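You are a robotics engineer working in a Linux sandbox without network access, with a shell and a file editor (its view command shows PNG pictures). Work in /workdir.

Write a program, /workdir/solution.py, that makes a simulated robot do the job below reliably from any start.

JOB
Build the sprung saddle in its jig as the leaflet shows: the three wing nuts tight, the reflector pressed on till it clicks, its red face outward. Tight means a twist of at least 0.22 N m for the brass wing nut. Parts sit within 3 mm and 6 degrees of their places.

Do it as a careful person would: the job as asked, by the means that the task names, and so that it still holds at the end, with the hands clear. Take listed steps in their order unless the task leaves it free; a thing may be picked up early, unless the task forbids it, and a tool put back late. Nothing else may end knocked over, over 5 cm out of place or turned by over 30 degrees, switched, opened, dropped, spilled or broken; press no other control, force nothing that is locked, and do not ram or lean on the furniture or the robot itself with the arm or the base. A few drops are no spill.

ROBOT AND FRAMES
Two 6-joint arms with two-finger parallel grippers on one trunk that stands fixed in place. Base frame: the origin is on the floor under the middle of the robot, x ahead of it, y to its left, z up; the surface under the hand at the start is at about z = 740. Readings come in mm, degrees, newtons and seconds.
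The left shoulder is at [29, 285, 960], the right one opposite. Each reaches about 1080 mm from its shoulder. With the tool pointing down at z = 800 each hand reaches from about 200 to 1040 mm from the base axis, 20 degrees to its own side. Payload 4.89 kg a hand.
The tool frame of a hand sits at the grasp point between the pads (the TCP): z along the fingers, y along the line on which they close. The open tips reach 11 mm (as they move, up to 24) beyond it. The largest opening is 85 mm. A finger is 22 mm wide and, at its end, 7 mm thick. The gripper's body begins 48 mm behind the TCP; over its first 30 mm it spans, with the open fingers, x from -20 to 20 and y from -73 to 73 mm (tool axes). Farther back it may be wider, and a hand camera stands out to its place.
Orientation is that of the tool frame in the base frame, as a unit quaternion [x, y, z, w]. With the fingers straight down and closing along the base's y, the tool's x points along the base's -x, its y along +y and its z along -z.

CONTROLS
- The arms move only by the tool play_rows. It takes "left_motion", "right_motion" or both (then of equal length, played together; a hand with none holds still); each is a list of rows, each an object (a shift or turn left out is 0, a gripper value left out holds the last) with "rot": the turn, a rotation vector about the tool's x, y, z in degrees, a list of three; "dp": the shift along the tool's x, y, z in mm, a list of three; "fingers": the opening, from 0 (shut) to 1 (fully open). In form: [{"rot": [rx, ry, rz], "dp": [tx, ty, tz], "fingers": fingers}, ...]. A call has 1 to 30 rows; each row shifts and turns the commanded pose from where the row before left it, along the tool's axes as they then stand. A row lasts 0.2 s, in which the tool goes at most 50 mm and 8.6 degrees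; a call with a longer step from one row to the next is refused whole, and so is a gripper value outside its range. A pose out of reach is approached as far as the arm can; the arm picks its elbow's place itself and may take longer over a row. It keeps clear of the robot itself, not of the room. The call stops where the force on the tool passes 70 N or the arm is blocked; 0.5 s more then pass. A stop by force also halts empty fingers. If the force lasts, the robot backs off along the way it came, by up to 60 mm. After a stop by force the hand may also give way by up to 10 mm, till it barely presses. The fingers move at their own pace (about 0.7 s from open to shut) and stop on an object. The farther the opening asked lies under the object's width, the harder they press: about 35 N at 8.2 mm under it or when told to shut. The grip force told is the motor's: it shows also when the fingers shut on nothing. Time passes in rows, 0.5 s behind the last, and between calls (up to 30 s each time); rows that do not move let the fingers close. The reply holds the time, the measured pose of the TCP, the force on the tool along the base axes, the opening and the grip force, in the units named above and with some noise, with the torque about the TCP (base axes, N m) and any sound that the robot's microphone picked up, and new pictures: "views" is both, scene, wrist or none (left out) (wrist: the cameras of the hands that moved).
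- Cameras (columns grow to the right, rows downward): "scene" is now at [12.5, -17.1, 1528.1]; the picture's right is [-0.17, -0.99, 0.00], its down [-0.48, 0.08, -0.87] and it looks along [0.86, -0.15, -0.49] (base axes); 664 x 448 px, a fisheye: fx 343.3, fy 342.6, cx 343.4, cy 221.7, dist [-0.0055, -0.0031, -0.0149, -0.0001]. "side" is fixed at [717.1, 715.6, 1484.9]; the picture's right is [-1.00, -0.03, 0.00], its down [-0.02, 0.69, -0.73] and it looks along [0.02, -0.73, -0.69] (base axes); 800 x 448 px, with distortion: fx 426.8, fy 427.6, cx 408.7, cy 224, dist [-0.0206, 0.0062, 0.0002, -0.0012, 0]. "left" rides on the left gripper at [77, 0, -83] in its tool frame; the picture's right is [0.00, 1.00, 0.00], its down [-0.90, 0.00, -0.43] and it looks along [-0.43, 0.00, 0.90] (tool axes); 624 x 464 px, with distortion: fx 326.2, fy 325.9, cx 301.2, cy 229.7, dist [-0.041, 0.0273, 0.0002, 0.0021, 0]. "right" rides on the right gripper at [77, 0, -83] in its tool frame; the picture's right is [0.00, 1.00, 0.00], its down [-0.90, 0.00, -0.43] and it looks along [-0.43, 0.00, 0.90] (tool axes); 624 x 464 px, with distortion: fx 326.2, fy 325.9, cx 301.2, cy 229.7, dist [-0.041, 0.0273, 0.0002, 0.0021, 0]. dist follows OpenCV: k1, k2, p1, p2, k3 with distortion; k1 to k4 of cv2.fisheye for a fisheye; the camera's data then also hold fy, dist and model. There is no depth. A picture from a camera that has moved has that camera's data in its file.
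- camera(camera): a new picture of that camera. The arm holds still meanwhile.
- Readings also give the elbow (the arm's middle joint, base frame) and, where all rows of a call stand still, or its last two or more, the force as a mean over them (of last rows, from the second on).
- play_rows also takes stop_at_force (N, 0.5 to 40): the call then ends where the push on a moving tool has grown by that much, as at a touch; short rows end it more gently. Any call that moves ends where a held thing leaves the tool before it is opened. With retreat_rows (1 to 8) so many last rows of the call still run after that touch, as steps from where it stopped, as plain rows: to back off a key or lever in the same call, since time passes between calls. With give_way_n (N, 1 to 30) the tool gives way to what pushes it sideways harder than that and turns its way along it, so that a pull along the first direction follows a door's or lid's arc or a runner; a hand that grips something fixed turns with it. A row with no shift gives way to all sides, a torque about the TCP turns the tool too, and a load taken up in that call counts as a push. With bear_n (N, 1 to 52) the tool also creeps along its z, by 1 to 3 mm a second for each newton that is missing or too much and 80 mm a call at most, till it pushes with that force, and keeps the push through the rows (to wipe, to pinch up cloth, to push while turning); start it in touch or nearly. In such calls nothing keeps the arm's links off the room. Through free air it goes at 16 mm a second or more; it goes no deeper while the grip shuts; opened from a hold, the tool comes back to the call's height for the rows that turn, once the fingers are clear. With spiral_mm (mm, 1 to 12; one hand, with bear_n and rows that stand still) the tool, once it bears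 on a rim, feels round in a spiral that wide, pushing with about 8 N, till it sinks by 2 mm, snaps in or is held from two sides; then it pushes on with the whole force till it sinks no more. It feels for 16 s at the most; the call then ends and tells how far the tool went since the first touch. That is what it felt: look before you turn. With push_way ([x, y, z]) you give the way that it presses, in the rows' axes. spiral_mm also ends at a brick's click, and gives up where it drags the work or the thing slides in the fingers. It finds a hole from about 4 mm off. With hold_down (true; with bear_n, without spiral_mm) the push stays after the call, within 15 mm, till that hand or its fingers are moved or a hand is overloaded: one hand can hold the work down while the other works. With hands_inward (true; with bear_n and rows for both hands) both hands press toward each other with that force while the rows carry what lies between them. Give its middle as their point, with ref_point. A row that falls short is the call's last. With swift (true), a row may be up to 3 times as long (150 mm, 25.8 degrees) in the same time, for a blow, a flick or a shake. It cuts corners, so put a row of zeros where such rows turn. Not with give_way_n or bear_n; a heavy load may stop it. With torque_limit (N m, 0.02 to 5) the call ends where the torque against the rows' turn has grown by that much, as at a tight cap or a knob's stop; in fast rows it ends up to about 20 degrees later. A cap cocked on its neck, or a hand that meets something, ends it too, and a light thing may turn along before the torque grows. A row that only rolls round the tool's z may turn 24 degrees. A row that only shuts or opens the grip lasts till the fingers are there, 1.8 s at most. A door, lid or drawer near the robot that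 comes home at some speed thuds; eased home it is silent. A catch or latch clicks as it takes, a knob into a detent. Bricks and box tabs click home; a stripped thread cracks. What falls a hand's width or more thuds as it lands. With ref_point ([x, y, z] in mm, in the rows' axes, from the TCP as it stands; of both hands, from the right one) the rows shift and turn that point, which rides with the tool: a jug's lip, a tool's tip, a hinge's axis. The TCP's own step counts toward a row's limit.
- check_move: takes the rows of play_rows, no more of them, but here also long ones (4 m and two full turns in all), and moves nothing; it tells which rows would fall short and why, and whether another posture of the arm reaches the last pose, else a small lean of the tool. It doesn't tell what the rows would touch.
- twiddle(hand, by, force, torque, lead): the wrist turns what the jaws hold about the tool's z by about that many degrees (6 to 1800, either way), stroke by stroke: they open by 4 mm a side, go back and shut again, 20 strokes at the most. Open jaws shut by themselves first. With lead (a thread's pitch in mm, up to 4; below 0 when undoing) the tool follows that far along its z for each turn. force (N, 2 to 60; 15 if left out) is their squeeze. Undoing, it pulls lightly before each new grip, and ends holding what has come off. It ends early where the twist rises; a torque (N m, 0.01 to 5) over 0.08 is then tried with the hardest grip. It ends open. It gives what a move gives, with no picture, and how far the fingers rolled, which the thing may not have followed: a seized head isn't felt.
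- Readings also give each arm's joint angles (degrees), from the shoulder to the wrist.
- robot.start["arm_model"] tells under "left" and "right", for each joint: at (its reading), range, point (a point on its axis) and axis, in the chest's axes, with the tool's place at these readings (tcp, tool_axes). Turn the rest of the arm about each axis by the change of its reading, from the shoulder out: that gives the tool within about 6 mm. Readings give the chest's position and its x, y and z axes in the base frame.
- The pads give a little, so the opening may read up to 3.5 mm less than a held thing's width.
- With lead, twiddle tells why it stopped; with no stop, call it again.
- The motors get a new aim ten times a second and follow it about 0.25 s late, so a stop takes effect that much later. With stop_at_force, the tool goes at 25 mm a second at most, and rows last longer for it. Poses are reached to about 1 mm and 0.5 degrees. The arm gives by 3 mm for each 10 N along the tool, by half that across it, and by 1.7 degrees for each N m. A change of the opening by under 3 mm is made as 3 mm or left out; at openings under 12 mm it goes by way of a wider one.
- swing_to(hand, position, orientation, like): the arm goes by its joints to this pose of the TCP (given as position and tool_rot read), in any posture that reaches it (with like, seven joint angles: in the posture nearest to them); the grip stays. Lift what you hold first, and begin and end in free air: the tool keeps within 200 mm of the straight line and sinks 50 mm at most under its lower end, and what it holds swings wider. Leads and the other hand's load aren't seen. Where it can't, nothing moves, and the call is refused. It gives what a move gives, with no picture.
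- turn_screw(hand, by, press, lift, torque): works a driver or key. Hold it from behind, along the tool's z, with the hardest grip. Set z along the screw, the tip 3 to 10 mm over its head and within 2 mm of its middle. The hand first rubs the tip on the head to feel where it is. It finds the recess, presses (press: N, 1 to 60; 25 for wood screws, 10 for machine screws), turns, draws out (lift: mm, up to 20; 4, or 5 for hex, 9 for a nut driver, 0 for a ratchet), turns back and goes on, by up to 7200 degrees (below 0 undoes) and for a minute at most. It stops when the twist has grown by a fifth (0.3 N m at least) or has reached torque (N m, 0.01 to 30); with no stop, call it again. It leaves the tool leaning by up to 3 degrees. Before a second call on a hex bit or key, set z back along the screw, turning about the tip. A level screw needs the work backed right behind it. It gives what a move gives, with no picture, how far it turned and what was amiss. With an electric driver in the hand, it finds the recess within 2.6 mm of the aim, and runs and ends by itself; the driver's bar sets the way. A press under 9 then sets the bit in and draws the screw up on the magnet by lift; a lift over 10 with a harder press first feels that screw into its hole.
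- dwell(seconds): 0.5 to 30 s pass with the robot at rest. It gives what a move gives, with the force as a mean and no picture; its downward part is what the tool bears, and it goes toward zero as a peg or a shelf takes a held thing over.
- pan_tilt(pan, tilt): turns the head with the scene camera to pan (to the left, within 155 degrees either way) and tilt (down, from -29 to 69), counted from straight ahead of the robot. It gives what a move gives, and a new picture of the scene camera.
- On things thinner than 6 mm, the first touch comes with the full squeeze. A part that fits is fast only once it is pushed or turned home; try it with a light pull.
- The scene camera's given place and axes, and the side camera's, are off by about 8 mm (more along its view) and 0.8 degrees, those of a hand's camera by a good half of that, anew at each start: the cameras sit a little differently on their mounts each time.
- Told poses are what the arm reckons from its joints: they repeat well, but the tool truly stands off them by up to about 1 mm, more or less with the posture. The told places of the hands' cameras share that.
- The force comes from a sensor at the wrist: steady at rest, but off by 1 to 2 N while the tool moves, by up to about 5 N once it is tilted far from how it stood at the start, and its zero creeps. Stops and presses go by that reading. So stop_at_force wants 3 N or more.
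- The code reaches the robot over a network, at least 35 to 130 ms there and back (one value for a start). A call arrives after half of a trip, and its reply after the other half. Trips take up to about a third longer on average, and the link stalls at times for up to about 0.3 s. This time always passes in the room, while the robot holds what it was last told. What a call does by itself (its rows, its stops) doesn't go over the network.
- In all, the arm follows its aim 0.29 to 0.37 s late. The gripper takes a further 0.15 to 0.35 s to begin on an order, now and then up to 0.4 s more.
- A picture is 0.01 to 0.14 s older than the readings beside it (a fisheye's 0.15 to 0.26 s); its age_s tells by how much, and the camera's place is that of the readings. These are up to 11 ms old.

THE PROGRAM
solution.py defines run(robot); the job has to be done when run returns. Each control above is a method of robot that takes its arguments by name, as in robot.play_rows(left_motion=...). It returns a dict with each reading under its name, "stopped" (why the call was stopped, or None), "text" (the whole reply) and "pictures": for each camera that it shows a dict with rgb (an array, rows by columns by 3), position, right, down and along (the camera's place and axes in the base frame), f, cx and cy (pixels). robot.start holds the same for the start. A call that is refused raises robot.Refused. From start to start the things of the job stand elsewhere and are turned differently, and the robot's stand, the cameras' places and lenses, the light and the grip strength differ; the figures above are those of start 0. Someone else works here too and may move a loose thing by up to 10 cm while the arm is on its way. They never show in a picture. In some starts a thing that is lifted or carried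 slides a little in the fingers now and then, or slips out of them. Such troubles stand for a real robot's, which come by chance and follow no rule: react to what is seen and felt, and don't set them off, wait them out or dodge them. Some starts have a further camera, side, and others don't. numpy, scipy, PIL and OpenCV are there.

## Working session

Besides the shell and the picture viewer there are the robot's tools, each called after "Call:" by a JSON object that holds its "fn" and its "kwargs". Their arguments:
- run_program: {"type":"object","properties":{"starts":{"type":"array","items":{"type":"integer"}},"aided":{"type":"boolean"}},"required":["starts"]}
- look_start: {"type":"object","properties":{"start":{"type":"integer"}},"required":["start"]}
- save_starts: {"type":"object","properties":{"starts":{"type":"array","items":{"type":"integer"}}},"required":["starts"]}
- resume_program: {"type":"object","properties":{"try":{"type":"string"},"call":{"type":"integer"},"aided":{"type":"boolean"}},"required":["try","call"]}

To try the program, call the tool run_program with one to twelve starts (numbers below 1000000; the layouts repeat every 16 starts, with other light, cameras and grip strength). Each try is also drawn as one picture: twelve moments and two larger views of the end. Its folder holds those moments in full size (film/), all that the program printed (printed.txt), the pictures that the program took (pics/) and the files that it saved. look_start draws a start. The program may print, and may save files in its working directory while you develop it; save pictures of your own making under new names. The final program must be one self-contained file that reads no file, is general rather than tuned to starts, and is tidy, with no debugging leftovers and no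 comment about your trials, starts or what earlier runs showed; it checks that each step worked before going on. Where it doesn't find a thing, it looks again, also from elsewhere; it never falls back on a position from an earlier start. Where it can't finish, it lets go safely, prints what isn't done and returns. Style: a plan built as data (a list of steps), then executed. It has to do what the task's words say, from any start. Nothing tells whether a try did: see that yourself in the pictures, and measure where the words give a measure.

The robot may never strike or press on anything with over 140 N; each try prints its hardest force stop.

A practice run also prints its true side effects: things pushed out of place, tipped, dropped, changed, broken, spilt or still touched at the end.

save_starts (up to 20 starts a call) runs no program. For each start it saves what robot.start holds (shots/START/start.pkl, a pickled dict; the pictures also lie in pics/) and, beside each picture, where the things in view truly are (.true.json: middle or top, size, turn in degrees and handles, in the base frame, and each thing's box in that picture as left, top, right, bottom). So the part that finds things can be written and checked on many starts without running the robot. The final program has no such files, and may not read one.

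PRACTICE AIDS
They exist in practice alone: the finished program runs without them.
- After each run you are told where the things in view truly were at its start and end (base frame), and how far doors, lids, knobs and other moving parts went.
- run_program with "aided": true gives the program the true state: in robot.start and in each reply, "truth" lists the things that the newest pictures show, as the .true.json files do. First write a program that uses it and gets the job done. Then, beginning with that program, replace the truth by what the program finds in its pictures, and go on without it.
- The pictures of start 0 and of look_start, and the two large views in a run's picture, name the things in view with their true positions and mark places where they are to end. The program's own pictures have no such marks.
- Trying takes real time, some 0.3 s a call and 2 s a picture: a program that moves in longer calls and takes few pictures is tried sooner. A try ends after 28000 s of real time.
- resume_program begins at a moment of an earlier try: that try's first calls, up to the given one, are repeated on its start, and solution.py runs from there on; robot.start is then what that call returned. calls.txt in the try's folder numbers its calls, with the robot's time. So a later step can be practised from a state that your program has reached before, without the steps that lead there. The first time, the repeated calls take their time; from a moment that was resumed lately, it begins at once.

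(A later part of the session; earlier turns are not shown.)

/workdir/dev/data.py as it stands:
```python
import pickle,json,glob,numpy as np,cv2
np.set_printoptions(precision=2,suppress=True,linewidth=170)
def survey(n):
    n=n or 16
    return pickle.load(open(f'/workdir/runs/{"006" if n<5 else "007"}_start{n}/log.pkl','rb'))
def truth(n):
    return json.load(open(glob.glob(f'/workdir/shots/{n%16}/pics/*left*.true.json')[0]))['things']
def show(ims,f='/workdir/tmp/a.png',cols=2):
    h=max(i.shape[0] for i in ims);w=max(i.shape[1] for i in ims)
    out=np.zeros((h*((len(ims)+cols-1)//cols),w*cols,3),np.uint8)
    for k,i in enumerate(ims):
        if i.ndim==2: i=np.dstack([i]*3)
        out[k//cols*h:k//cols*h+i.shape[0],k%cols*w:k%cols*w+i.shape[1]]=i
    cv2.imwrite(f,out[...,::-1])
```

```bash
cd /workdir; cat dev/src/50_bench.py
```

```text
# ---------------------------------------------------------------- what lies on the bench

KIT = {"buffer": 4, "seat": 2, "spacer": 1, "spring": 2, "cup": 2, "frame": 1, "nut": 3, "post": 1, "collar": 1,
       "reflector": 1}
ROUND = {"buffer", "seat", "spacer", "spring", "cup", "post", "collar"}
ENDS_ALIKE = {"buffer", "spacer", "spring", "post", "collar"}
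UPRIGHT, LYING, UPSIDE_DOWN = np.eye(4), turn(Y, 90), turn(Y, 180)
RESTS = {  # how a part may lie, and after what turn about the vertical it looks the same
    **{kind: [(UPRIGHT, 0), (LYING, 180)] for kind in ENDS_ALIKE},
    "seat": [(UPRIGHT, 0), (UPSIDE_DOWN, 0)],
    "cup": [(UPRIGHT, 0), (UPSIDE_DOWN, 0)],
    "frame": [(UPRIGHT, 360)],
    "nut": [(UPRIGHT, 180)] + [(turn(X, 92) @ turn(Z, roll), 360) for roll in (-15, 15)],
    "reflector": [(UPRIGHT, 360), (LYING, 180), (turn(Y, -90), 180), (turn(X, 90), 360)],
}
CORNER, CELL, CELLS = np.array([300.0, -800.0]), 2.0, (450, 800)
MAP = CORNER + CELL * (lattice(*map(np.arange, CELLS)) + 0.5)


def cells(points):
    return tuple(np.clip(((points[..., i] - CORNER[i]) / CELL).astype(int), 0, CELLS[i] - 1) for i in (0, 1))


def edge_worth(solid):
    """The square mm of colour that a mm of edge is worth as evidence; among a spring's coils edges are cheap."""
    return 2.0 if solid.main_paint == COIL else 6.0


def stamp(heights, solid, pose):
    points = carry(pose, solid.points)
    np.maximum.at(heights, cells(points), points[:, 2])


class Thing:
    def __init__(self, kind, pose):
        self.kind, self.solid, self.pose = kind, SOLIDS[kind], pose
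        self.gain = self.colour = self.share = self.moves = 0

    @property
    def middle(self):
        return carry(self.pose, self.solid.middle)

    @property
    def likely(self):
        return self.share > 0.24 and self.gain > 60 and self.colour > -0.08

    def overlaps(self, solid, pose):
        own = self.solid.points[thin(len(self.solid.points), 300)]
        points = carry(inverse(pose) @ self.pose, self.solid.middle + 0.8 * (own - self.solid.middle))
        return np.mean(cKDTree(solid.points).query(points, distance_upper_bound=3)[0] < 3) > 0.2


def from_above(views, read, heights):
    """For each cell of the map: the mean of read(view) over the views that show the cell at this height."""
    coarse = np.c_[MAP, heights.ravel()].reshape(*CELLS, 3)[::2, ::2].reshape(-1, 3)
    total, count = 0.0, 0.0
    for view in views:
        near = 1e5 * view.shows(coarse) / np.sum((coarse - view.eye) ** 2, 1)
        total = total + near[:, None] ** 2 * sample(read(view), view.project(coarse)).reshape(len(coarse), -1)
        count = count + near[:, None] ** 2
    mean = np.float32(total / (count + 1e-3)).reshape(CELLS[0] // 2, CELLS[1] // 2, -1)
    return cv2.resize(mean, CELLS[::-1])


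def find_shell(views, table):
    """The shell is the largest red patch; its nose is the patch's thin end."""
    def redness(view):
        return np.float32(view.rgb[..., 0] > 2.0 * view.rgb[..., 1] + 10)
    red = np.uint8(from_above(views, redness, np.full(CELLS, table + 15)) > 0.5)
    red = cv2.morphologyEx(cv2.morphologyEx(red, cv2.MORPH_CLOSE, disc(4)), cv2.MORPH_OPEN, disc(10))
    labels = cv2.connectedComponents(red)[1].ravel()
    if not labels.any():
        return None
    patch = MAP[labels == np.bincount(labels)[1:].argmax() + 1]
    middle = patch.mean(0)
    way = np.linalg.svd(patch - middle, full_matrices=False)[2][0]
    way *= np.sign(np.mean(((patch - middle) @ way) ** 3))
    offsets, best = lattice(*[np.arange(-20, 21, 2)] * 2, np.arange(-12, 13, 3)), []
    for yaw in heading(way) + np.arange(-12, 13, 1.5):
        pose = shift(*middle + 17 * way, table + BOARD_THICK) @ turn(Z, yaw)
        votes = sum(view.echo(*view.contour(SHELL, pose, 80)[:2], offsets) for view in views)
        best.append((votes.max(), shift(*offsets[votes.argmax()]) @ pose))
    pose, share = fit(SHELL, max(best, key=lambda b: b[0])[1], views, (5, 5, 5, 0.1, 0.1, 2), (6, 4, 3, 2, 1.5))
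    return pose if share > 0.25 else None


class Bench:
    """The jig, what is built on the shell, the loose things, and maps of how high all this stands."""

    def __init__(self, shell, views):
        self.shell, self.built, self.things = shell, [], []
        self.jig = fit(JIG, shell, views, (3, 3, 0.3, 0.05, 0.05, 1), (5, 3, 2, 1.5), [(SHELL, shell)])[0]
        self.table = self.jig[2, 3] - BOARD_THICK
        x, y, _ = carry(inverse(self.jig), np.c_[MAP, np.full(len(MAP), self.table)]).T.reshape(3, *CELLS)
        self.brink = polygon_distance(BOARD, np.c_[x.ravel(), y.ravel()]).reshape(CELLS)
        in_tray = polygon_distance(TRAY, np.c_[x.ravel(), y.ravel()]).reshape(CELLS) < 0
        self.floor = np.float32(self.table + BOARD_THICK * (self.brink < 0) + SHELL_FLOOR * in_tray)
        leaflet = (np.abs(x + 5) < 232) * np.clip((-160 - y) * 2.2, 0, 280)
        gaudy = np.uint8((from_above(views, self.paints, self.floor + 10)[..., -1] > 110) & (self.brink > 12))
        cloths = cv2.morphologyEx(cv2.morphologyEx(gaudy, cv2.MORPH_OPEN, disc(3)), cv2.MORPH_CLOSE, disc(3))
        cloths = gaudy & cv2.dilate(cv2.morphologyEx(cloths, cv2.MORPH_OPEN, disc(15)), disc(10))
        self.clutter = np.maximum(leaflet, 50.0 * cv2.morphologyEx(cloths, cv2.MORPH_CLOSE, disc(10)))
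        self.zone = (self.clutter == 0) & (self.brink < 260) & (MAP[:, 0].reshape(CELLS) < 1140)
        self.fixtures = np.maximum(self.floor, np.float32(self.table + self.clutter))
        stamp(self.fixtures, JIG, self.jig)

    def paints(self, view):
        if view.paints is None:
            view.paints = read_paints(view, self.jig)
        return view.paints

    def assembly(self):
        return [(SHELL, self.shell)] + [(SOLIDS[kind], self.shell @ place) for kind, place in self.built]

    def solids(self, without=None):
        return self.assembly() + [(thing.solid, thing.pose) for thing in self.things if thing is not without]

    def rested(self, solid, pose, offsets=np.zeros((1, 3))):
        """The level offsets, each with the rise or fall that brings the solid to rest on what is under it."""
        points = carry(pose, solid.edges[solid.sharp, 0])
        points = points[thin(len(points), 250)] + offsets[:, None]
        return np.c_[offsets[:, :2], (self.floor[cells(points)] - points[..., 2]).max(1)]

    def attitudes(self, kind, spot):
        """The ways that a part may lie here: flat, or tipped over the board's edge."""
        step = 6 if kind == "frame" else 12 if kind in ("spring", "post", "spacer") else 20
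        poses = [turn(Z, yaw) @ rest for rest, period in RESTS[kind] for yaw in range(0, max(period, 1), step)]
        if -5 < self.brink[cells(spot)] < SOLIDS[kind].radius and kind != "frame":
            outward = unit(np.array([self.brink[cells(spot + 4 * d)] - self.brink[cells(spot - 4 * d)] for d in (X, Y, Z)]))
            poses += [turn(np.cross(Z, outward), tilt) @ pose for pose in poses for tilt in (15, 30)]
        return poses

    def tint(self, solid, pose, views, offsets, cover, most):
        """For each offset of the solid: the colours' evidence, in square mm and as a mean. Its paints count for it
        within its outline, and against it just outside."""
        inside, outside, area = np.zeros(len(offsets)), np.zeros(len(offsets)), 1e-6
        for view in views:
            eye, skin, paints = carry(inverse(pose), view.eye), solid.skin, self.paints(view)
            facing = np.einsum("ni,ni->n", unit(eye - skin[:, 0]), skin[:, 1])
            front = np.flatnonzero(facing > 0.15)
            keep = front[thin(len(front), most)]
            weight = 4 * len(front) / len(keep)
            keep = keep[view.sees(solid, pose, skin[keep, 0], cover)]
            weight = weight * facing[keep] * (0.7 + 0.3 * skin[keep, 1] @ pose[2, :3])
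            u, v = view.shifted(carry(pose, skin[keep, 0]), offsets)
            inside += (paints[v, u, solid.paint[keep]] / 170 - 1) @ weight
            area += weight.sum()
            halo = solid.halo(eye, 3.5)
            u, v = view.shifted(carry(pose, halo[view.sees(solid, pose, halo, cover)]), offsets)
            outside += np.maximum(paints[v, u, solid.main_paint] / 170 - 1, 0).sum(1) * solid.radius
        return (inside - outside) / len(views), inside / area

    def votes(self, solid, pose, views, offsets, cover):
        """For each offset of the solid: the evidence from colours and edges."""
        contours = [(view, *view.contour(solid, pose, 90, cover)) for view in views]
        edges = sum(length * (view.echo(points, ways, offsets) - 0.15 * len(points)) for view, points, ways, _, length in contours)
        return self.tint(solid, pose, views, offsets, cover, 90)[0] + edge_worth(solid) * edges / len(views)

    def judge(self, thing, views, cover, slack):
        """Lays the thing on the pictures' edges and tells how well they bear it out."""
        thing.pose, thing.share = fit(thing.solid, thing.pose, views, slack, cover=cover)
        gain, colour = self.tint(thing.solid, thing.pose, views, np.zeros((1, 3)), cover, 400)
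        length = np.mean([len(c[0]) * c[3] for c in (view.contour(thing.solid, thing.pose, 200, cover) for view in views)])
        thing.gain = gain[0] + 2 * edge_worth(thing.solid) * length * (thing.share - 0.27)
        thing.colour = colour[0]
        return thing

    def identify(self, kind, spot, views, cover):
        """The pose in which a part of this kind best explains what the views show near the spot."""
        solid, spot = SOLIDS[kind], np.array([*spot[:2], self.floor[cells(spot)]])
        views = sorted((view for view in views if view.shows(spot[None])[0]), key=lambda v: np.linalg.norm(v.eye - spot))[:4]
        cover = [(other, place) for other, place in cover if apart(place[:3, 3], spot) < other.radius + solid.radius + 80]
        if not views:
            return Thing(kind, shift(*spot))
        level, tries = lattice(*[np.linspace(-1, 1, 15) * max(12, solid.radius / 5)] * 2, [0]), []
        for attitude in self.attitudes(kind, spot):
            pose = shift(*spot) @ attitude @ shift(*-solid.middle * (kind != "frame"))
            pose = shift(*self.rested(solid, pose)[0]) @ pose
            offsets = self.rested(solid, pose, level)
            gain = self.votes(solid, pose, views[:3], offsets, cover)
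            tries.append((gain.max(), shift(*offsets[gain.argmax()]) @ pose))
        tries = [self.judge(Thing(kind, pose), views, cover, (3, 3, 0.7, 4, 4, 8))
                 for _, pose in sorted(tries, key=lambda t: -t[0])[:3]]
        return max(tries, key=lambda thing: thing.gain)

    def spots(self, kind, above, count):
        """Where the map shows most of this kind's paints."""
        solid = SOLIDS[kind]
        paints = np.unique(solid.paint[solid.paint != ANY]) if kind != "post" else [ANY]
        strength = np.float32(np.maximum(above[..., paints].max(2) / 170 - 0.6, 0) * above[..., -2] / 255)
        strength = blur(strength * self.zone, min(solid.radius, 35) / 2.5 / CELL)
        peaks = np.flatnonzero((strength == cv2.dilate(strength, disc(6))) & (strength > 0.03))
        return MAP[peaks[np.argsort(-strength.ravel()[peaks])[:count]]]

    def search(self, views, wanted):
        """Adds to the things those of the wanted kinds and numbers that the views show, the clearest first."""
        above, wanted, found = from_above(views, self.paints, self.floor + 8), Counter(wanted), {}
        for spare, least in ((1, 0.45), (3, 0.35), (6, 0.0)):
            cover, taken = self.solids(), np.zeros(CELLS, np.float32)
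            for solid, pose in cover:
                stamp(taken, solid, pose)
            above[cv2.dilate(taken, disc(2)) > self.floor + 1.5] = 0
            for kind in +wanted:
                in_holder = kind == "post" and spare == 1
                for spot in [carry(self.jig, np.r_[HOLDER, 0])] if in_holder else self.spots(kind, above, wanted[kind] + spare):
                    if (kind, *spot) not in found:
                        found[(kind, *spot)] = self.identify(kind, spot, views, cover)
            for thing in sorted(found.values(), key=lambda thing: -thing.gain):
                if wanted[thing.kind] and thing.likely and thing.share > least:
                    if not any(thing.overlaps(*other) for other in self.solids()):
                        self.things.append(thing)
                        wanted[thing.kind] -= 1
        self.found = list(found.values())
```

```bash
cd /workdir; cat dev/src/55_plans.py; cat dev/dry.py; cat dev/lib.py
```

```text
# ---------------------------------------------------------------- room for the hand

def box_points(xs, ys, zs, spacing):
    points = lattice(*(np.linspace(a, b, int(np.ceil((b - a) / spacing)) + 1) for a, b in (xs, ys, zs)))
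    return points[np.any((points == points.min(0)) | (points == points.max(0)), 1)]


@lru_cache(None)
def hand_points(opening):
    """Points on the fingers, and on the rest of the hand."""
    tip, y = tip_reach(opening), opening / 2
    finger = np.r_[box_points((-11, 11), (y, y + 7), (tip - 38, tip), 3.8),
                   box_points((-7.5, 7.5), (y + 7, y + 13), (tip - 42, tip - 7), 5)]
    half = np.r_[box_points((-14, 14), (y, y + 30), (-55, tip - 43), 10), box_points((-20, 20), (0, 73), (-80, -48), 10),
                 box_points((-14, 14), (y + 30, y + 31 + (42.5 - y) / 2), (-55, tip - 58), 10)]
    back = np.r_[box_points((36, 95), (-22, 22), (-125, -80), 10), box_points((-57, -42), (-16, 16), (-120, -82), 11),
                 box_points((-38, 38), (-38, 38), (-190, -82), 13)]
    return np.r_[finger, finger * [1, -1, 1]], np.r_[half, half * [1, -1, 1], back]


class Relief:
    """How high all things stand, widened by several margins."""

    def __init__(self, bench, without=None):
        heights = bench.fixtures.copy()
        for solid, pose in bench.solids(without):
            stamp(heights, solid, pose)
        self.tight, self.loose, self.roomy = (cv2.dilate(heights, disc(radius)) for radius in (1, 3, 7))
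        self.wide = cv2.dilate(heights, np.ones((55, 55)))

    @staticmethod
    def sunk(heights, pose, points):
        points = carry(pose, points)
        return (heights[cells(points)] - points[:, 2]).max()

    def rise(self, arm, pose, opening):
        """How far the hand has to be raised from this pose to touch nothing."""
        tips, body = hand_points(round(opening))
        return max(self.sunk(self.tight, pose, tips) + 1.5, self.sunk(self.loose, pose, body) + 4,
                   self.sunk(self.wide, UPRIGHT, arm.joints(pose)) + 62)

    def crowding(self, pose, opening):
        """What it costs that the hand comes near to things."""
        tips, body = hand_points(round(opening))
        return sum(np.clip(self.sunk(heights, pose, points) + gap, 0, 6)
                   for heights, points, gap in ((self.loose, tips, 0), (self.roomy, body, 10)))

    def route(self, arm, goal, opening):
        """Poses that lead up, across just over all that stands in the way, and down to the goal."""
        points = np.concatenate([p for width in (arm.width, opening) for p in hand_points(round(width))])
        if arm.load:
            points = np.r_[points, carry(arm.load.held, arm.load.thing.solid.points)]
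        way = arm.between(arm.aim, goal, np.linspace(0, 1, 12 + int(apart(arm.aim[:3, 3], goal[:3, 3]) / 15)))
        rises = [max(self.sunk(self.roomy, pose, points) + 14, self.sunk(self.wide, UPRIGHT, arm.joints(pose)) + 75)
                 for pose in way]
        if max(rises) <= 0:
            return [goal]
        top, legs = max(pose[2, 3] + rise for pose, rise in zip(way, rises)), []
        for end in (arm.aim, goal):
            high = raised(end, max(0, top - end[2, 3]))
            near = arm.drawn_in(high)
            legs.append([] if top <= end[2, 3] else [high] if near is high else [raised(end, min(50, top - end[2, 3])), near])
        return legs[0] + legs[1][::-1] + [goal]


# ---------------------------------------------------------------- grips, and where they lead

# How a part can be gripped: the turns of the closing line about the part's z; the width there; the heights of what
# the pads bear on; the heights to aim at; up to what lean of the hand the part can be fitted from this grip; the
# opening to ask for (rubber is only pinched); and how far sideways the pads' contacts lie and spread.
Grip = namedtuple("Grip", "spins width band anchors most_lean asked skew breadth", defaults=(42, 0, 0, 0))
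ALL_ROUND = range(0, 360, 15)
GRIPS = {
    "buffer": [Grip(ALL_ROUND, 23.9, (1, 9), (5,), asked=21.3)],
    "seat": [Grip(ALL_ROUND, 40.0, (1, 8), (4.5,), asked=36.5)],
    "spacer": [Grip(ALL_ROUND, 17.8, (0, 54), (42, 27))],
    "spring": [Grip(ALL_ROUND, 33.4, (0, 47), (33, 24), 37)],
    "cup": [Grip(ALL_ROUND, 37.9, (4.4, 11.2), (8,))],
    "frame": [Grip(ALL_ROUND, 29.0, (4, 34), (20,))],
    "nut": [Grip((0, 180), 18.8, (1, 12), (10,), 22), Grip((90, 270), 38.0, (11, 21), (16,), -1, breadth=1.5),
            Grip((70, 110, 250, 290), 37.0, (11, 21), (16,), -1, skew=6.3, breadth=1.5)],
    "post": [Grip(ALL_ROUND, 21.9, (0, 104), (88, 52))],
    "collar": [Grip(ALL_ROUND, 33.9, (1, 13), (7,))],
    "reflector": [Grip((90, 270), 16.0, (3, 28), (20, 15), 32, breadth=8), Grip((0, 180), 43.0, (1, 29), (15,), -1, breadth=5)],
}
TOPPLES = {"seat": 75, "cup": 60, "buffer": 45, "collar": 45, "nut": 35, "spring": 10}  # lands upright from this tilt
HOVER, DETOUR, FIRST_TWIST = 55.0, 40.0, 110.0

Pick = namedtuple("Pick", "cost arm grip hand opening")
Put = namedtuple("Put", "cost hand spare")


class Load:
    """A thing in a hand; held is its pose in the tool frame."""

    def __init__(self, thing, grip, held):
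        self.thing, self.grip, self.held = thing, grip, held

    def is_held(self, arm):
        return abs(arm.width - self.grip.width) < 5 and arm.squeeze > 1


def plain_pose(thing):
    """Of the poses in which the thing looks the same, the most upright; a round one gets a level y axis."""
    pose = thing.pose
    if thing.kind in ENDS_ALIKE and pose[2, 2] < 0:
        pose = pose @ about(thing.solid.middle, UPSIDE_DOWN)
    if thing.kind in ROUND:
        pose = pose @ turn(Z, heading(pose[2, :2]) if abs(pose[2, 2]) < 0.997 else -heading(pose[:3, 0]))
    return pose


def bearing_length(grip, place):
    """How much of what the pads can bear on they cover, in mm; place is the grip's frame in the tool frame."""
    contacts = lattice((-grip.skew, grip.skew), (-grip.breadth, 0, grip.breadth), np.arange(*grip.band) + 0.5)
    contacts = carry(place, np.c_[contacts[:, 0] + contacts[:, 1], 0 * contacts[:, 0], contacts[:, 2]])
    depth = tip_reach(grip.width) - contacts[:, 2]
    covered = np.clip(np.min([11.5 - np.abs(contacts[:, 0]), depth + 0.5, 37 - depth], 0) / 3, 0, 1)
    return covered.reshape(2, -1).sum(1).min() / 3


def picks(arms, thing, around, beside):
    """Yields ways to grip the thing, each after the least that it and all later ones can cost."""
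    options = []
    poses, upright = [thing.pose], thing.pose[2, 2] > 0.5
    if thing.kind in ENDS_ALIKE and not upright:
        poses.append(thing.pose @ about(thing.solid.middle, UPSIDE_DOWN))
    leans = [*range(-180, 180, 10), *(-25, -15, -5, 5, 15, 25) * (thing.kind == "nut")]
    for pose, grip in product(poses, GRIPS[thing.kind]):
        for spin, lean in product(grip.spins, leans):
            frame = pose @ turn(Z, spin)
            hand = frame @ shift(z=grip.anchors[0]) @ turn(Y, -lean) @ DOWN @ shift(z=8 - tip_reach(grip.width))
            if hand[2, 2] < -0.5 and abs(hand[2, 1]) < 0.45:
                tilt = 0.3 * lean_of(hand) + 30 * abs(hand[2, 1])
                options += [(tilt + arm.strain(hand) + arm.strain(raised(hand, HOVER)) + 0.01 * angle(hand[:3, 0], arm.aim[:3, 0]),
                             arm, grip, pose, frame, hand) for arm in arms]
    for least, arm, grip, pose, frame, plain in sorted(options, key=lambda option: option[0]):
        if least == np.inf:
            return
        up, best = unit(Z - plain[2, 1] * plain[:3, 1]), None
        for anchor, side, gap in product(grip.anchors, (0, 4, -4, 8, -8), (18, 10)):
            cost = least + 0.4 * abs(side) + 0.5 * (18 - gap) + 3 * (anchor != grip.anchors[0])
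            hand = shift(*frame[:3, 2] * (anchor - grip.anchors[0])) @ plain @ shift(x=side)
            if best and cost >= best.cost or thing.kind == "nut" and grip.most_lean > 0 and abs(side) > 4:
                continue
            rise = max(0, around.rise(arm, hand, grip.width + gap), beside.rise(arm, hand, grip.width))
            hand = shift(*up * rise / up[2]) @ hand
            bearing = bearing_length(grip, inverse(hand) @ frame)
            if bearing > 2.5 and beside.rise(arm, hand, grip.width + gap) < 0.5:
                cost += 60 / min(bearing, 12) - 5 + beside.crowding(hand, grip.width + gap)
                cost += 0.2 * apart(carry(hand, tip_reach(grip.width) * Z - 8 * Z), thing.middle) * (thing.kind != "frame")
                if not best or cost < best.cost:
                    best = Pick(cost, arm, grip, hand, grip.width + gap)
        if best:
            yield least, best, Load(thing, grip, inverse(best.hand) @ pose)


def viewing_pose(hand):
    """From a pose over the stud, one from which the camera sees the stud past the part."""
    back = np.clip(25 + np.degrees(np.arcsin(hand[2, 0])), 0, 40)
    return shift(*-back * unit(hand[:2, 0]), 25) @ hand


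def fitting(arm, load, step, shell, relief):
    """The best way for this hand to bring its load to the step's place, if there is one."""
    goal, back, best = shell @ step.place, inverse(load.held), None
    lean = lean_of(goal @ back)
    if lean > load.grip.most_lean:
        return None
    depth = step.entry - step.place[2, 3]
    for spin in ALL_ROUND if step.kind in ROUND or step.kind == "nut" else [0]:
        hand = goal @ turn(Z, spin) @ back
        poses = [hand, raised(hand, depth + 4), viewing_pose(raised(hand, max(depth, STUD_TOP - step.place[2, 3])))]
        if step.kind == "nut":
            poses = poses[1:] + [raised(goal @ turn(Z, spin - share * FIRST_TWIST) @ back, depth) for share in (0.5, 1)]
            if arm.posture(poses[-1])[1] < arm.posture(hand)[1]:
                continue
        cost = 0.3 * lean + sum(map(arm.strain, poses))
        if cost < (best.cost if best else np.inf):
            spare = max(0, *(relief.rise(arm, hand, load.grip.width + gap) for gap in (0, 10)))
            cost += 0.1 * spare + relief.crowding(raised(hand, spare), load.grip.width + 10)
            if spare <= step.fall and (not best or cost < best.cost):
                best = Put(cost, hand, spare)
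    return best


def free_spots(bench, relief, solid):
    """Bare places on the table that both hands reach well."""
    room = cv2.distanceTransform(np.uint8((relief.tight < bench.table + 3) & bench.zone), cv2.DIST_L2, 5).ravel() * CELL
    worth = np.minimum(room, solid.radius + 70) - 0.15 * np.linalg.norm(MAP - (620, bench.shell[1, 3] / 2), axis=1)
    return np.r_[MAP[worth.argmax()], bench.table]


def setting(arm, load, bench, relief, spot):
    """The best way for this hand to set its load down on the spot, upright if it can."""
    thing, best = load.thing, None
    for lean in sorted(range(-60, 61, 5), key=abs):
        attitude = hand_pose((0, 0, 0), 0, lean)
        tilt = angle((attitude @ load.held)[:3, 2], Z)
        least = 0.3 * (abs(lean) + tilt) + (tilt > TOPPLES.get(thing.kind, 0) + 3) * (60 + 2 * abs(wrap(tilt, 90)))
        if best and least >= best.cost:
            continue
        attitude = shift(*spot - carry(attitude @ load.held, thing.solid.middle)) @ attitude
        attitude = shift(*bench.rested(thing.solid, attitude @ load.held)[0]) @ attitude
        for yaw in ALL_ROUND:
            hand = about(spot, turn(Z, yaw)) @ attitude
            cost = least + arm.strain(hand) + arm.strain(raised(hand, HOVER))
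            if cost < (best.cost if best else np.inf):
                spare = max(0, *(relief.rise(arm, hand, load.grip.width + gap) - 1 for gap in (0, 14)))
                cost += 3 * spare + relief.crowding(raised(hand, spare), load.grip.width + 14)
                if spare < 4 and (not best or cost < best.cost):
                    best = Put(cost, hand, spare)
    return best


def plan_move(arms, bench, thing, step):
    """How to grip the thing, and whether that grip leads to the step's place or first to a free spot."""
    thing.pose = plain_pose(thing)
    around, beside = Relief(bench), Relief(bench, thing)
    spot, best, least_cost = free_spots(bench, beside, thing.solid), None, np.inf
    for least, pick, load in picks(arms, thing, around, beside):
        if least >= least_cost:
            break
        if pick.cost < least_cost:
            put = fitting(pick.arm, load, step, bench.shell, beside)
            if put and pick.cost + put.cost < least_cost:
                best, least_cost = (pick, load, True), pick.cost + put.cost
        detour = DETOUR * (1 + thing.moves)
        if pick.cost + detour < least_cost:
            put = setting(pick.arm, load, bench, beside, spot)
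            if put and pick.cost + put.cost + detour < least_cost:
                best, least_cost = (pick, load, False), pick.cost + put.cost + detour
    plan_move.cost = least_cost
    return best
import os;os.environ['OPENBLAS_NUM_THREADS']='1'
exec(open('/workdir/dev/lib.py').read());cv2.setNumThreads(1)
BS=pickle.load(open('/workdir/dev/benches.pkl','rb'))
class R: pass
def dry(n,B,arms,verbose):
    print('==',n);t0=time.time();moves=0
    for step in PLAN:
        t=min((t for t in B.things if t.kind==step.kind),key=lambda t:apart(t.middle,(B.shell@step.place)[:3,3]))
        for k in range(4):
            t1=time.time();p=plan_move(arms,B,t,step)
            if p is None: print('  NO PLAN',step.name,t.middle.round(),'tilt',round(angle(t.pose[:3,2],Z)),t.pose[:3,0]);break
            pick,ld,direct=p;rel=Relief(B,t);moves+=1
            put=fitting(pick.arm,ld,step,B.shell,rel) if direct else setting(pick.arm,ld,B,rel,free_spots(B,rel,t.solid))
            if verbose or plan_move.cost>(40 if direct else 75): print(f"  {step.name:30s} {t.middle.round()} tilt {angle(t.pose[:3,2],Z):3.0f} {pick.arm.name:5s} pick {pick.cost:3.0f} lean {lean_of(pick.hand):2.0f} yaw {hand_yaw(pick.hand):4.0f} gap {pick.opening-pick.grip.width:.0f} | {'put' if direct else 'SET'} {put.cost:3.0f} lean {lean_of(put.hand):2.0f} yaw {hand_yaw(put.hand):4.0f} spare {put.spare:.0f} tilt {angle((put.hand@ld.held)[:3,2],Z):.0f} {time.time()-t1:.1f}s")
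            if direct: break
            t.pose=put.hand@ld.held;t.moves+=1
            if angle(t.pose[:3,2],Z)<TOPPLES.get(t.kind,0)+4:
                t.pose=about(t.middle,align(t.pose[:3,2],Z))@t.pose;t.pose=shift(*B.rested(t.solid,t.pose)[0])@t.pose
        B.things.remove(t);B.built.append((step.kind,step.place))
    print('  moves',moves,'time %.0f'%(time.time()-t0),flush=True)
if __name__=='__main__':
  for n in map(int,sys.argv[1:]):
    r=R();r.start=pickle.load(open(f'/workdir/shots/{n}/start.pkl','rb'));arms=[Arm(r,k) for k in('left','right')]
    B,T=BS[n];B.things=[Thing(*t) for t in T];dry(n,B,arms,len(sys.argv)==2)
import sys,glob,time;sys.path.insert(0,'/workdir/dev')
from data import *
for _f in sorted(glob.glob('/workdir/dev/src/*.py')): exec(compile(open(_f).read(),_f,'exec'))
class FA:
    def __init__(s,name): s.name=name;s.mount=NOMINAL_MOUNT;s.side=1 if name=='left' else -1
def camrot(p):
    C=np.c_[p['right'],p['down'],p['along']];U,_,V=np.linalg.svd(C);return U@V@NOMINAL_MOUNT[:3,:3].T
def views_of(L,arms=None):
    arms=arms or {n:FA(n) for n in('left','right')};out=[]
    for l in L:
        a=arms[l['arm']];a.pose=l['pose'].copy();a.width=l['width'];a.pose[:3,:3]=camrot(l['pic']);out.append(View(a,l['pic']))
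    return out,arms
def overlay(v,items,box=None,g=0.7,size=300,pts=None):
    im=(255*(v.rgb/255)**g).astype(np.uint8)
    U=np.concatenate([v.project(v.contour(S,T,1000)[0]) for S,T in items]+([v.project(pts)] if pts is not None else []))
    if box is None:
        if not len(U): return np.zeros((size,size,3),np.uint8)
        c=(U.min(0)+U.max(0))/2;h=(U.max(0)-U.min(0)).max()/2+10;s=size/(2*h);wh=(size,size)
    elif box=='all': c=np.array([312,312]);h=312;s=1;wh=(624,464)
    else: c=np.array(box[:2]);h=box[2];s=size/(2*h);wh=(size,size)
    A=np.array([[s,0,-s*(c[0]-h)],[0,s,-s*(c[1]-h)]],float)
    im=cv2.warpAffine(im,A,wh,flags=cv2.INTER_CUBIC)
    for u in U@A[:,:2].T+A[:,2]: cv2.circle(im,(int(u[0]*16),int(u[1]*16)),10,(0,255,0),-1,cv2.LINE_AA,4)
    return im
def mount6(m):
    return np.r_[m[:3,3]-NOMINAL_MOUNT[:3,3],rotvec(m@inverse(NOMINAL_MOUNT))]
def rect(v,o,u,w,ur,vr,s=4,g=0.7,grid=10):
    o,u,w=map(np.array,(o,u,w))
    U,W=np.meshgrid(np.arange(ur[0]*s,ur[1]*s)/s,np.arange(vr[1]*s,vr[0]*s,-1)/s)
    uv=v.project(o+U[...,None]*u+W[...,None]*w).astype(np.float32)
    im=cv2.remap(v.rgb,uv,None,cv2.INTER_CUBIC);im=(255*(im/255)**g).astype(np.uint8);ov=im.copy()
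    if not grid: return im
    xs=range(int(np.ceil(ur[0]/grid))*grid,ur[1],grid);ys=range(int(np.ceil(vr[0]/grid))*grid,vr[1],grid)
    for a in xs: cv2.line(ov,(int((a-ur[0])*s),0),(int((a-ur[0])*s),im.shape[0]),(0,255,255),1)
    for a in ys: cv2.line(ov,(0,int((vr[1]-a)*s)),(im.shape[1],int((vr[1]-a)*s)),(0,255,255),1)
    im=cv2.addWeighted(im,0.75,ov,0.25,0)
    for a in xs: cv2.putText(im,str(a),(int((a-ur[0])*s),10),0,0.35,(0,0,255))
    for a in ys: cv2.putText(im,str(a),(0,int((vr[1]-a)*s)),0,0.35,(0,0,255))
    return im
KIND={'rubber spring seat':'seat','coil spring':'spring','spring cup':'cup','cream rubber buffer':'buffer','brass nose spacer':'spacer','black saddle frame':'frame','seat post':'post','red post collar':'collar','brass wing nut':'nut'}
def load(n):
    V,A=views_of(survey(n));M=pickle.load(open('/workdir/dev/mounts.pkl','rb'))
    for a in A.values(): a.mount=M[n%16,a.name]
    return V,A
def tpose(t):
    S=SOLIDS[KIND[t['name']]];return shift(*t['centre'])@turn(Z,t['yaw'])@shift(*-S.middle)
def logviews(f,tags=None):
    out=[]
    for l in pickle.load(open(f,'rb')):
        if tags and l['tag'] not in tags: continue
        v=views_of([l])[0][0];v.arm.mount=l['mount'];v.l=l;out.append(v)
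    return out
def fitdims(make,x0,groups,free=None,Rs=(5,3,2,1.5,1.5),prior=0.05,slack=(3,3,.3,.3,.3,3)):
    """groups: [views,pose]; make(**x)->Solid"""
    from scipy.spatial import cKDTree
    x=dict(x0);free=free or list(x0)
    for R in Rs:
        S=make(**x);E=S.edges;D=[];key=lambda E:np.c_[E[:,0],E[:,1]*3,E[:,2]*3,E[:,3]*3];tree=cKDTree(E[:,0])
        for k in free:
            E2=make(**{**x,k:x[k]+0.02}).edges;d=(E2[cKDTree(key(E2)).query(key(E))[1],0]-E[:,0])/0.02;d[np.linalg.norm(d,axis=1)>4]=0;D.append(d)
        A=[];B=[];W=[];G=len(groups)
        for gi,g in enumerate(groups):
            T=g[1]
            for v in g[0]:
                P,Wy,o=v.contour(S,T,3000)
                if not len(P): continue
                i=tree.query(carry(inverse(T),P))[1];off,pull,w=v.match(P,Wy,R);J=np.zeros((len(P),6*G));J[:,6*gi:6*gi+6]=np.c_[pull,np.radians(np.cross(P-T[:3,3],pull))]
                A.append(np.c_[np.array([np.sum((d[i]@T[:3,:3].T)*pull,1) for d in D]).T,J]);B.append(off);W.append(w*(.4+.6*o))
        A,B,W=map(np.concatenate,(A,B,W));dx=np.zeros(A.shape[1]);pr=np.diag(np.r_[[prior]*len(free),np.tile(1/np.square(slack),G)])
        for _ in range(6):
            w=W/(1+((B-A@dx)/(R/3))**2);dx=np.linalg.solve(A.T@(A*w[:,None])+pr,A.T@(B*w))
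        for k,d in zip(free,dx): x[k]+=d
        for gi,g in enumerate(groups): g[1]=nudge(dx[len(free)+6*gi:][:6],g[1][:3,3])@g[1]
    print({k:round(float(v),2) for k,v in x.items()},'med',np.median(np.abs(B[W>0.3])).round(2),(W>0.3).mean().round(2))
    return x
```

```bash
cd /workdir; cat dev/exbase.py; echo ------; cat dev/ex5.py; echo ------; cat dev/ex6.py; echo -----; cat dev/det.py; cat dev/data.py
```

```text
import pickle
np.set_printoptions(precision=2,suppress=True,linewidth=170)
LOG=[]
KIND={'rubber spring seat':'seat','coil spring':'spring','spring cup':'cup','cream rubber buffer':'buffer','brass nose spacer':'spacer','black saddle frame':'frame','seat post':'post','red post collar':'collar','brass wing nut':'nut'}
def lg(tag,v,**k):
    LOG.append(dict(tag=tag,arm=v.arm.name,pic=v.arm.reply['pictures'][v.arm.name],pose=v.hand,width=v.width,mount=v.arm.mount,**k));return v
def err(a,g): return np.r_[(a.pose-g)[:3,3],rotvec(a.pose@inverse(g))]
def say(a,tag,g=None):
    r=a.reply;print(' ',tag,'t',r['time_s'],'p',a.pose[:3,3],'F',a.force,'M',r[a.name+'_ft_torque'],'w',a.width,r[a.name+'_grip_force'],'stop',(r['stopped'] or '')[:20],'' if g is None else err(a,g))
def calibrate(a,shell):
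    vs=[]
    for (x,y,z,yaw),w in [((-90,90,170,0),85),((20,60,170,0),30),((-20,20,170,60),55),((-20,-20,170,-60),85)]:
        vs.append(lg('cal',a.go(hand_pose(shell[:3,3]+[x,y*a.side,z],yaw),opening=w,look=True)))
    sh=find_mount(a,vs);F,s=fit(SHELL,shell,vs,(5,5,5,.2,.2,2),(6,4,3,2))
    def place(x,v): return v.hand@nudge(x[:6])@inverse(v.hand)@nudge(x[6:],F[:3,3])@F
    x,s2=adjust(pad_sights(vs)+[(v,SHELL,lambda x,v=v:place(x,v)) for v in vs],(2,2,2,.4,.4,.4,3,3,3,.05,.05,1),(3,2,1.5,1.5))
    a.mount=inverse(nudge(x[:6]))@a.mount;a.shell=nudge(x[6:],F[:3,3])@F
    print(a.name,'cal',sh,s,x[:6],a.shell[:3,3],rotvec(a.shell))
def park(a): a.go(shift(0,0,60)@a.pose,hand_pose((560,450*a.side,960)))
def pick(a,kind,pose,yaw,tip,width,lean=0,grip=0):
    S=SOLIDS[kind]
    def grasp(pose): return hand_pose(pose[:3,3]+[0,0,tip+(2 if lean else 0)],yaw,lean)@shift(5 if lean else 0,0,-tip_reach(width))
    g=grasp(pose);hi=grasp(pose);hi[2,3]=max(890,g[2,3]+60);up=a.pose.copy();up[2,3]=max(up[2,3],hi[2,3])
    v=lg('pre',a.go(up,hi,shift(0,0,60)@g,opening=width+24,look=True),kind=kind,guess=pose)
    p2,s=fit(S,pose,[v],(4,4,.5,.3,.3,5));print(kind,'seen',(p2-pose)[:3,3],round(s,2));pose=p2;g=grasp(pose)
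    a.go(g);say(a,'at',g);a.go(opening=grip);say(a,'shut',g);assert a.width>10
    held=inverse(a.pose)@pose;hi=a.pose.copy();hi[2,3]=749+125+tip+tip_reach(width)+(pose[2,3]-749 if pose[2,3]>750 else 0);a.go(hi);return held
def inhand(kind,held,vs,cover=()):
    S=SOLIDS[kind];pl=lambda x:nudge(x,carry(held,S.middle))@held
    x,s=adjust([(v,S,lambda x,v=v:v.hand@pl(x)) for v in vs],(2,1,.6,.5,2,2),(7,5,3,2,1.5,1.5),cover);print('  inhand',x,round(s,2));return pl(x)
def put(a,kind,held,stud,z,depth,placed,yaw=0,top=STUD_TOP,width=20):
    S=SOLIDS[kind];xy=STUDS.get(stud,(0,0))
    def hand(h):
        T=a.shell@shift(*xy,h)
        if kind!='frame': T=T@turn(Z,yaw-hand_yaw(T@inverse(held)))
        return T@inverse(held)
    back=hand(top+25);back=back@shift(-25,0,0);up=a.pose.copy();up[2,3]=max(up[2,3],back[2,3]);mid=back.copy();mid[2,3]=up[2,3]
    v=lg('hold',a.go(up,mid,back,look=True),kind=kind,held=held,shell=a.shell,stud=stud)
    held=inhand(kind,held,[v]);cover=[(S,v.hand@held)]+[(SOLIDS[k],a.shell@T) for k,T in placed]
    F,s=fit(SHELL,a.shell,[v],(2,2,.4,.05,.05,.5),cover=cover);print('  shell',carry(F,np.r_[xy,top])-carry(a.shell,np.r_[xy,top]),round(s,2));a.shell=F
    g=hand(top+4);a.go(g);say(a,'above',g)
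    g=hand(top-depth);r=a.go(g,pace=3,stop_at_force=4);say(a,'down',g)
    if r['stopped']:
        pass
        if kind not in('nut','reflector') and a.pose[2,3]-g[2,3]>depth-3:
            r=a.play([{'dp':[0,0,0]}]*3,bear_n=6,spiral_mm=3);say(a,'spiral',g);print(r['stopped'])
            g[:2,3]=a.pose[:2,3];r=a.go(g,pace=3,stop_at_force=4);say(a,'down2',g)
    if kind in('nut','reflector'): return held
    r=a.go(opening=a.width+10);say(a,'open')
    if 'hud' in r['text'] or 'ound' in r['text']: print(r['text'][:300])
    v=lg('after',a.go(shift(0,0,45)@a.pose,opening=a.width+10,look=True),kind=kind,shell=a.shell,stud=stud)
    T=a.shell@shift(*xy,z);F,s=fit(S,T,[v],(.5,.5,3,.3,.3,1),cover=[(SHELL,a.shell)]);print('  seated',(F-T)[:3,3],round(s,2));placed.append((kind,shift(*xy,z)))
def run(robot):
    try: main(robot)
    finally: pickle.dump(LOG,open('log.pkl','wb'))

ST={'right': [[[-0.00202, -0.90052, -0.43481, 73.78527], [1.0, -0.00172, -0.0011, -2.55719], [0.00025, -0.43481, 0.90052, -88.31287], [0.0, 0.0, 0.0, 1.0]], [[0.0031, -0.99999, 0.00404, 830.16256], [1.0, 0.00309, -0.00016, -46.90483], [0.00016, 0.00404, 0.99999, 749.53703], [0.0, 0.0, 0.0, 1.0]]], 'left': [[[-0.00326, -0.90523, -0.42491, 71.20494], [0.99999, -0.00291, -0.00147, 0.9015], [9e-05, -0.42491, 0.90523, -76.53492], [0.0, 0.0, 0.0, 1.0]], [[0.00264, -0.99999, 0.00146, 830.98134], [0.99999, 0.00264, -0.00215, -46.56601], [0.00214, 0.00147, 1.0, 748.83268], [0.0, 0.0, 0.0, 1.0]]]}
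def setup(robot):
    L,R=Arm(robot,'left'),Arm(robot,'right')
    for a in (L,R): a.mount,a.shell=map(np.array,ST[a.name])
    return L,R
def at(kind,x,y,z,yaw=0): return shift(x,y,z)@turn(Z,yaw)@shift(*-SOLIDS[kind].middle)
------

def main(robot):
    L,R=setup(robot);a=L;placed=[('frame',shift(0,0,67)),('buffer',shift(*STUDS['nose'],70))]
    v=lg('x',a.go(hand_pose((830,-20,930)),look=True));a.shell,s=fit(SHELL,a.shell,[v],(3,3,.4,.05,.05,2),(6,4,3,2,1.5),cover=[(SOLIDS['frame'],a.shell@shift(0,0,67))]);print(a.shell[:3,3],rotvec(a.shell),s)
    put(L,'post',pick(L,'post',at('post',735,305,801),0,80,22,25),None,70,30,placed,top=101,yaw=-30)
    held=pick(L,'collar',at('collar',625,162,747),0,2,34,35)
    put(L,'collar',held,None,101,70,placed,top=175,yaw=-30)
    T=np.array([[0.0112, -0.9999, -0.0011, 794.7441], [0.9999, 0.0112, 0.0013, 251.8407], [-0.0012, -0.0012, 1.0, 748.8763], [0.0, 0.0, 0.0, 1.0]]);a.go(hand_pose((780,100,1000)),hand_pose((800,250,900)))
    for d,yaw in (((20,0,70),0),((0,30,70),90),((0,-30,70),-90)): lg('refl',a.go(hand_pose(T[:3,3]+d,yaw),opening=60,look=True),guess=T)
    held=pick(L,'reflector',T,heading(T[:3,0])-90,12,16);a.go(hand_pose((700,200,880)))
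    v=lg('hold',a.go(look=True),kind='reflector',held=held);held=inhand('reflector',held,[v]);print(held)
    g=hand_pose((620,0,900));a.go(g);g[2,3]-=(g@held)[2,3]-740;a.go(shift(0,0,8)@g);a.go(shift(0,0,-2)@g,pace=3,stop_at_force=3);a.go(opening=40);T=a.pose@held;park(a)
    a=R;held=pick(a,'reflector',T,heading(T[:3,0])-90,12,16)
    F=a.shell@shift(0,0,67);g=F@shift(TAB_X,0,TAB_TOP+25)@inverse(held);a.go(hand_pose((700,-200,920)))
    v=lg('hold',a.go(shift(-25,0,0)@g,look=True),kind='reflector',held=held);held=inhand('reflector',held,[v])
    F,s=fit(SOLIDS['frame'],F,[v],(3,3,.5,.1,.1,2),(8,6,4,3,2,1.5),cover=[(SOLIDS['reflector'],v.hand@held)]);print('frame',F[:3,3],rotvec(F),s)
    a.go(F@shift(TAB_X,0,TAB_TOP+3)@inverse(held))
    for i in range(26):
        r=a.play([{'dp':[0,0,1]}]+[{'dp':[0,0,0]}]*2);print(i,(inverse(F)@a.pose@held)[:3,3],a.force,r['stopped'],[k for k in r if 'sound' in k],r['text'][:r['text'].find('time_s')])
        if a.force[2]>35: break
    lg('t',a.go(look=True));a.play([{'dp':[0,0,-1]}]*5);say(a,'pull');a.play([{'dp':[0,0,-1]}]*2);say(a,'pull');a.play([{'dp':[0,0,1]}]*2)
    a.go(opening=40);lg('t',a.go(shift(0,0,40)@a.pose,look=True));lg('t',a.go(hand_pose((830,-170,880),70,20),look=True))
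------

def main(robot):
    L,R=setup(robot);a=R
    for i in range(12):
        r=a.play([{'dp':[0,0,1]}]*2+[{'dp':[0,0,0]}]*2);print(i,a.pose[:3,3],a.force,r['stopped'],{k:r[k] for k in r if k[:4] not in('left','righ','ches','head','trut','pict','text','time','stop')})
        if a.force[2]>38: break
    a.play([{'dp':[0,0,-1]}]*22);say(a,'up');a.play([{'dp':[0,0,-1]}]*3);say(a,'pull');a.play([{'dp':[0,0,-1]}]*3);say(a,'pull');a.play([{'dp':[0,0,-1]}]*3);say(a,'pull')
    a.go(opening=40);lg('t',a.go(shift(0,0,40)@a.pose,look=True))
-----
import os;os.environ['OPENBLAS_NUM_THREADS']='1'
exec(open('/workdir/dev/lib.py').read());cv2.setNumThreads(1)
def desc(t):
    return f"{t.kind:9s} {t.middle.round()} tilt {angle(t.pose[:3,2],Z):3.0f} g {t.gain:5.0f} c {t.colour:5.2f} s {t.share:4.2f}"
def one(n,verbose=False):
    V,A=load(n);T=truth(n);t0=time.time()
    sh=find_shell(V,740.);t1=time.time();B=Bench(sh,V);t2=time.time();B.search(V,KIT);t3=time.time()
    print('==',n,sh[:3,3].round(1),(B.jig-sh)[:3,3],'times %.1f %.1f %.1f'%(t1-t0,t2-t1,t3-t2),len(B.things))
    used=set()
    for t in T:
        k=KIND[t['name']];c=[x for x in B.things if x.kind==k];x=min(c,key=lambda x:apart(x.middle,t['centre'])) if c else None
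        if x is None or apart(x.middle,t['centre'])>8: print('  MISSED',k,np.round(t['centre']))
        else:
            used.add(x);e=x.middle-t['centre']
            if verbose or np.abs(e).max()>2.5 or x.share<0.3 or 8<angle(x.pose[:3,2],Z)<172: print('  ',desc(x),e)
    for x in B.things:
        if x not in used: print('  +',desc(x))
    for x in sorted(B.found,key=lambda x:-x.gain):
        if x not in B.things and x.likely and not any(x.overlaps(*o) for o in B.solids()): print('   -',desc(x))
    sys.stdout.flush();return B,V
if __name__=='__main__':
    for n in map(int,sys.argv[1:]): B,V=one(n,len(sys.argv)==2)
import pickle,json,glob,numpy as np,cv2
np.set_printoptions(precision=2,suppress=True,linewidth=170)
def survey(n):
    n=n or 16
    return pickle.load(open(f'/workdir/runs/{"006" if n<5 else "007"}_start{n}/log.pkl','rb'))
def truth(n):
    return json.load(open(glob.glob(f'/workdir/shots/{n%16}/pics/*left*.true.json')[0]))['things']
def show(ims,f='/workdir/tmp/a.png',cols=2):
    h=max(i.shape[0] for i in ims);w=max(i.shape[1] for i in ims)
    out=np.zeros((h*((len(ims)+cols-1)//cols),w*cols,3),np.uint8)
    for k,i in enumerate(ims):
        if i.ndim==2: i=np.dstack([i]*3)
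        out[k//cols*h:k//cols*h+i.shape[0],k%cols*w:k%cols*w+i.shape[1]]=i
    cv2.imwrite(f,out[...,::-1])
```

```bash
cd /workdir; cat dev/ex3.py; echo ------; cat dev/ex4.py; ls runs; tail -30 runs/015_start18/calls.txt; head -40 runs/015_start18/calls.txt
```

```text
def main(robot):
    L,R=setup(robot);placed=[('frame',shift(0,0,67)),('buffer',shift(*STUDS['nose'],70))]
    park(L)
    held=pick(R,'nut',at('nut',718,-389,760,33),33,2,19)
    g=hand_pose((620,-20,900),0);R.go(g);v=lg('hold',R.go(look=True),kind='nut',held=held);held=inhand('nut',held,[v])
    g[2,3]-=(g@held)[2,3]-740;R.go(shift(0,0,8)@g);R.go(shift(0,0,-2)@g,pace=3,stop_at_force=3);say(R,'set',g);R.go(opening=40);T=R.pose@held;park(R)
    held=pick(L,'nut',T,0,2,19)
    held=put(L,'nut',held,'nose',80,8,placed,yaw=0)
    a=L;print('nut foot over shell',(inverse(a.shell)@a.pose@held)[:3,3],held[:3,3])
    c=held[:3,3]*[1,1,0]
    def roll(deg,n,**k):
        T=about(c,turn(Z,deg/n))@shift(0,0,k.pop('lead',0)*deg/n/360)
        return a.play([{'dp':T[:3,3].tolist(),'rot':[0,0,deg/n]}]*n,**k)
    r=roll(120,6,bear_n=4);say(a,'turn');print(r['text'][-300:]);lg('t',a.go(look=True))
    a.go(opening=48);say(a,'open');lg('t',a.go(look=True));roll(-180,8);c=c*0
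    for i in range(22):
        a.go(opening=0);say(a,'shut');r=roll(180,9,lead=1.25,torque_limit=0.3);say(a,'turn %d'%i)
        if r['stopped']:
            print(r['stopped']);a.go();say(a,'rest');lg('t',a.go(look=True));break
        a.go(opening=48);roll(-180,8)
        if i%4==0: lg('t',a.go(look=True))
    a.go(opening=48);lg('t',a.go(shift(0,0,50)@a.pose,look=True))
------

def main(robot):
    L,R=setup(robot);a=L
    def roll(deg,n,**k): return a.play([{'rot':[0,0,deg/n]}]*n+[{'dp':[0,0,0]}]*k.pop('still',0),**k)
    a.go(opening=50);roll(-270,12);a.play([{'dp':[0,0,-4]}]);lg('t',a.go(look=True));a.go(opening=0);say(a,'shut')
    for i in range(28):
        r=roll(10,2,still=2);print(i*10+10,r['left_ft_torque'],a.force,a.width,r['left_joint angles'][6],r['stopped'],[l for l in r['text'].split('\n') if 'sound' in l or 'heard' in l])
        if i in(12,27): lg('t',a.go(look=True))
    a.go(opening=50);lg('t',a.go(shift(0,0,50)@a.pose,look=True));print(r.keys())
002_start0
004_start0
005_start0
006_start1
006_start2
006_start3
006_start4
007_start10
007_start11
007_start12
007_start13
007_start14
007_start15
007_start16
007_start5
007_start6
007_start7
007_start8
007_start9
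008_start18
009_start18
010_start18
011_start18
012_start18
013_start18
014_start18
015_start18
302 593.3 s play_rows
303 594.6 s play_rows
304 596.0 s play_rows
305 597.3 s play_rows
306 598.7 s play_rows
307 600.0 s play_rows
308 601.4 s play_rows
309 602.7 s play_rows
310 604.1 s play_rows
311 605.5 s play_rows
312 606.8 s play_rows
313 608.1 s play_rows
314 609.7 s play_rows
315 611.2 s play_rows
316 612.8 s play_rows
317 614.3 s play_rows
318 615.9 s play_rows
319 617.4 s play_rows
320 619.0 s play_rows
321 620.5 s play_rows
322 622.1 s play_rows
323 623.7 s play_rows
324 625.3 s play_rows
325 626.8 s play_rows
326 632.0 s play_rows
327 633.3 s play_rows
328 634.7 s play_rows
329 636.0 s play_rows
330 638.4 s play_rows
331 639.8 s play_rows
1 1.9 s play_rows
2 4.3 s play_rows
3 6.1 s play_rows
4 8.8 s play_rows
5 13.0 s play_rows
6 17.7 s play_rows
7 18.9 s play_rows
8 21.1 s play_rows
9 22.4 s play_rows
10 24.8 s play_rows
11 26.0 s play_rows
12 27.3 s play_rows
13 28.8 s play_rows
14 36.9 s play_rows
15 41.6 s play_rows
16 43.0 s play_rows
17 44.3 s play_rows
18 47.8 s play_rows
19 50.6 s play_rows
20 52.3 s play_rows
21 55.1 s play_rows
22 59.3 s play_rows
23 63.8 s play_rows
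24 65.0 s play_rows
25 67.4 s play_rows
26 68.7 s play_rows
27 71.7 s play_rows
28 72.7 s play_rows
29 74.0 s play_rows
30 75.6 s play_rows
31 83.7 s play_rows
32 88.4 s play_rows
33 89.8 s play_rows
34 91.1 s play_rows
35 95.1 s play_rows
36 96.3 s play_rows
37 97.9 s play_rows
38 99.2 s play_rows
39 103.0 s play_rows
40 104.0 s play_rows
```

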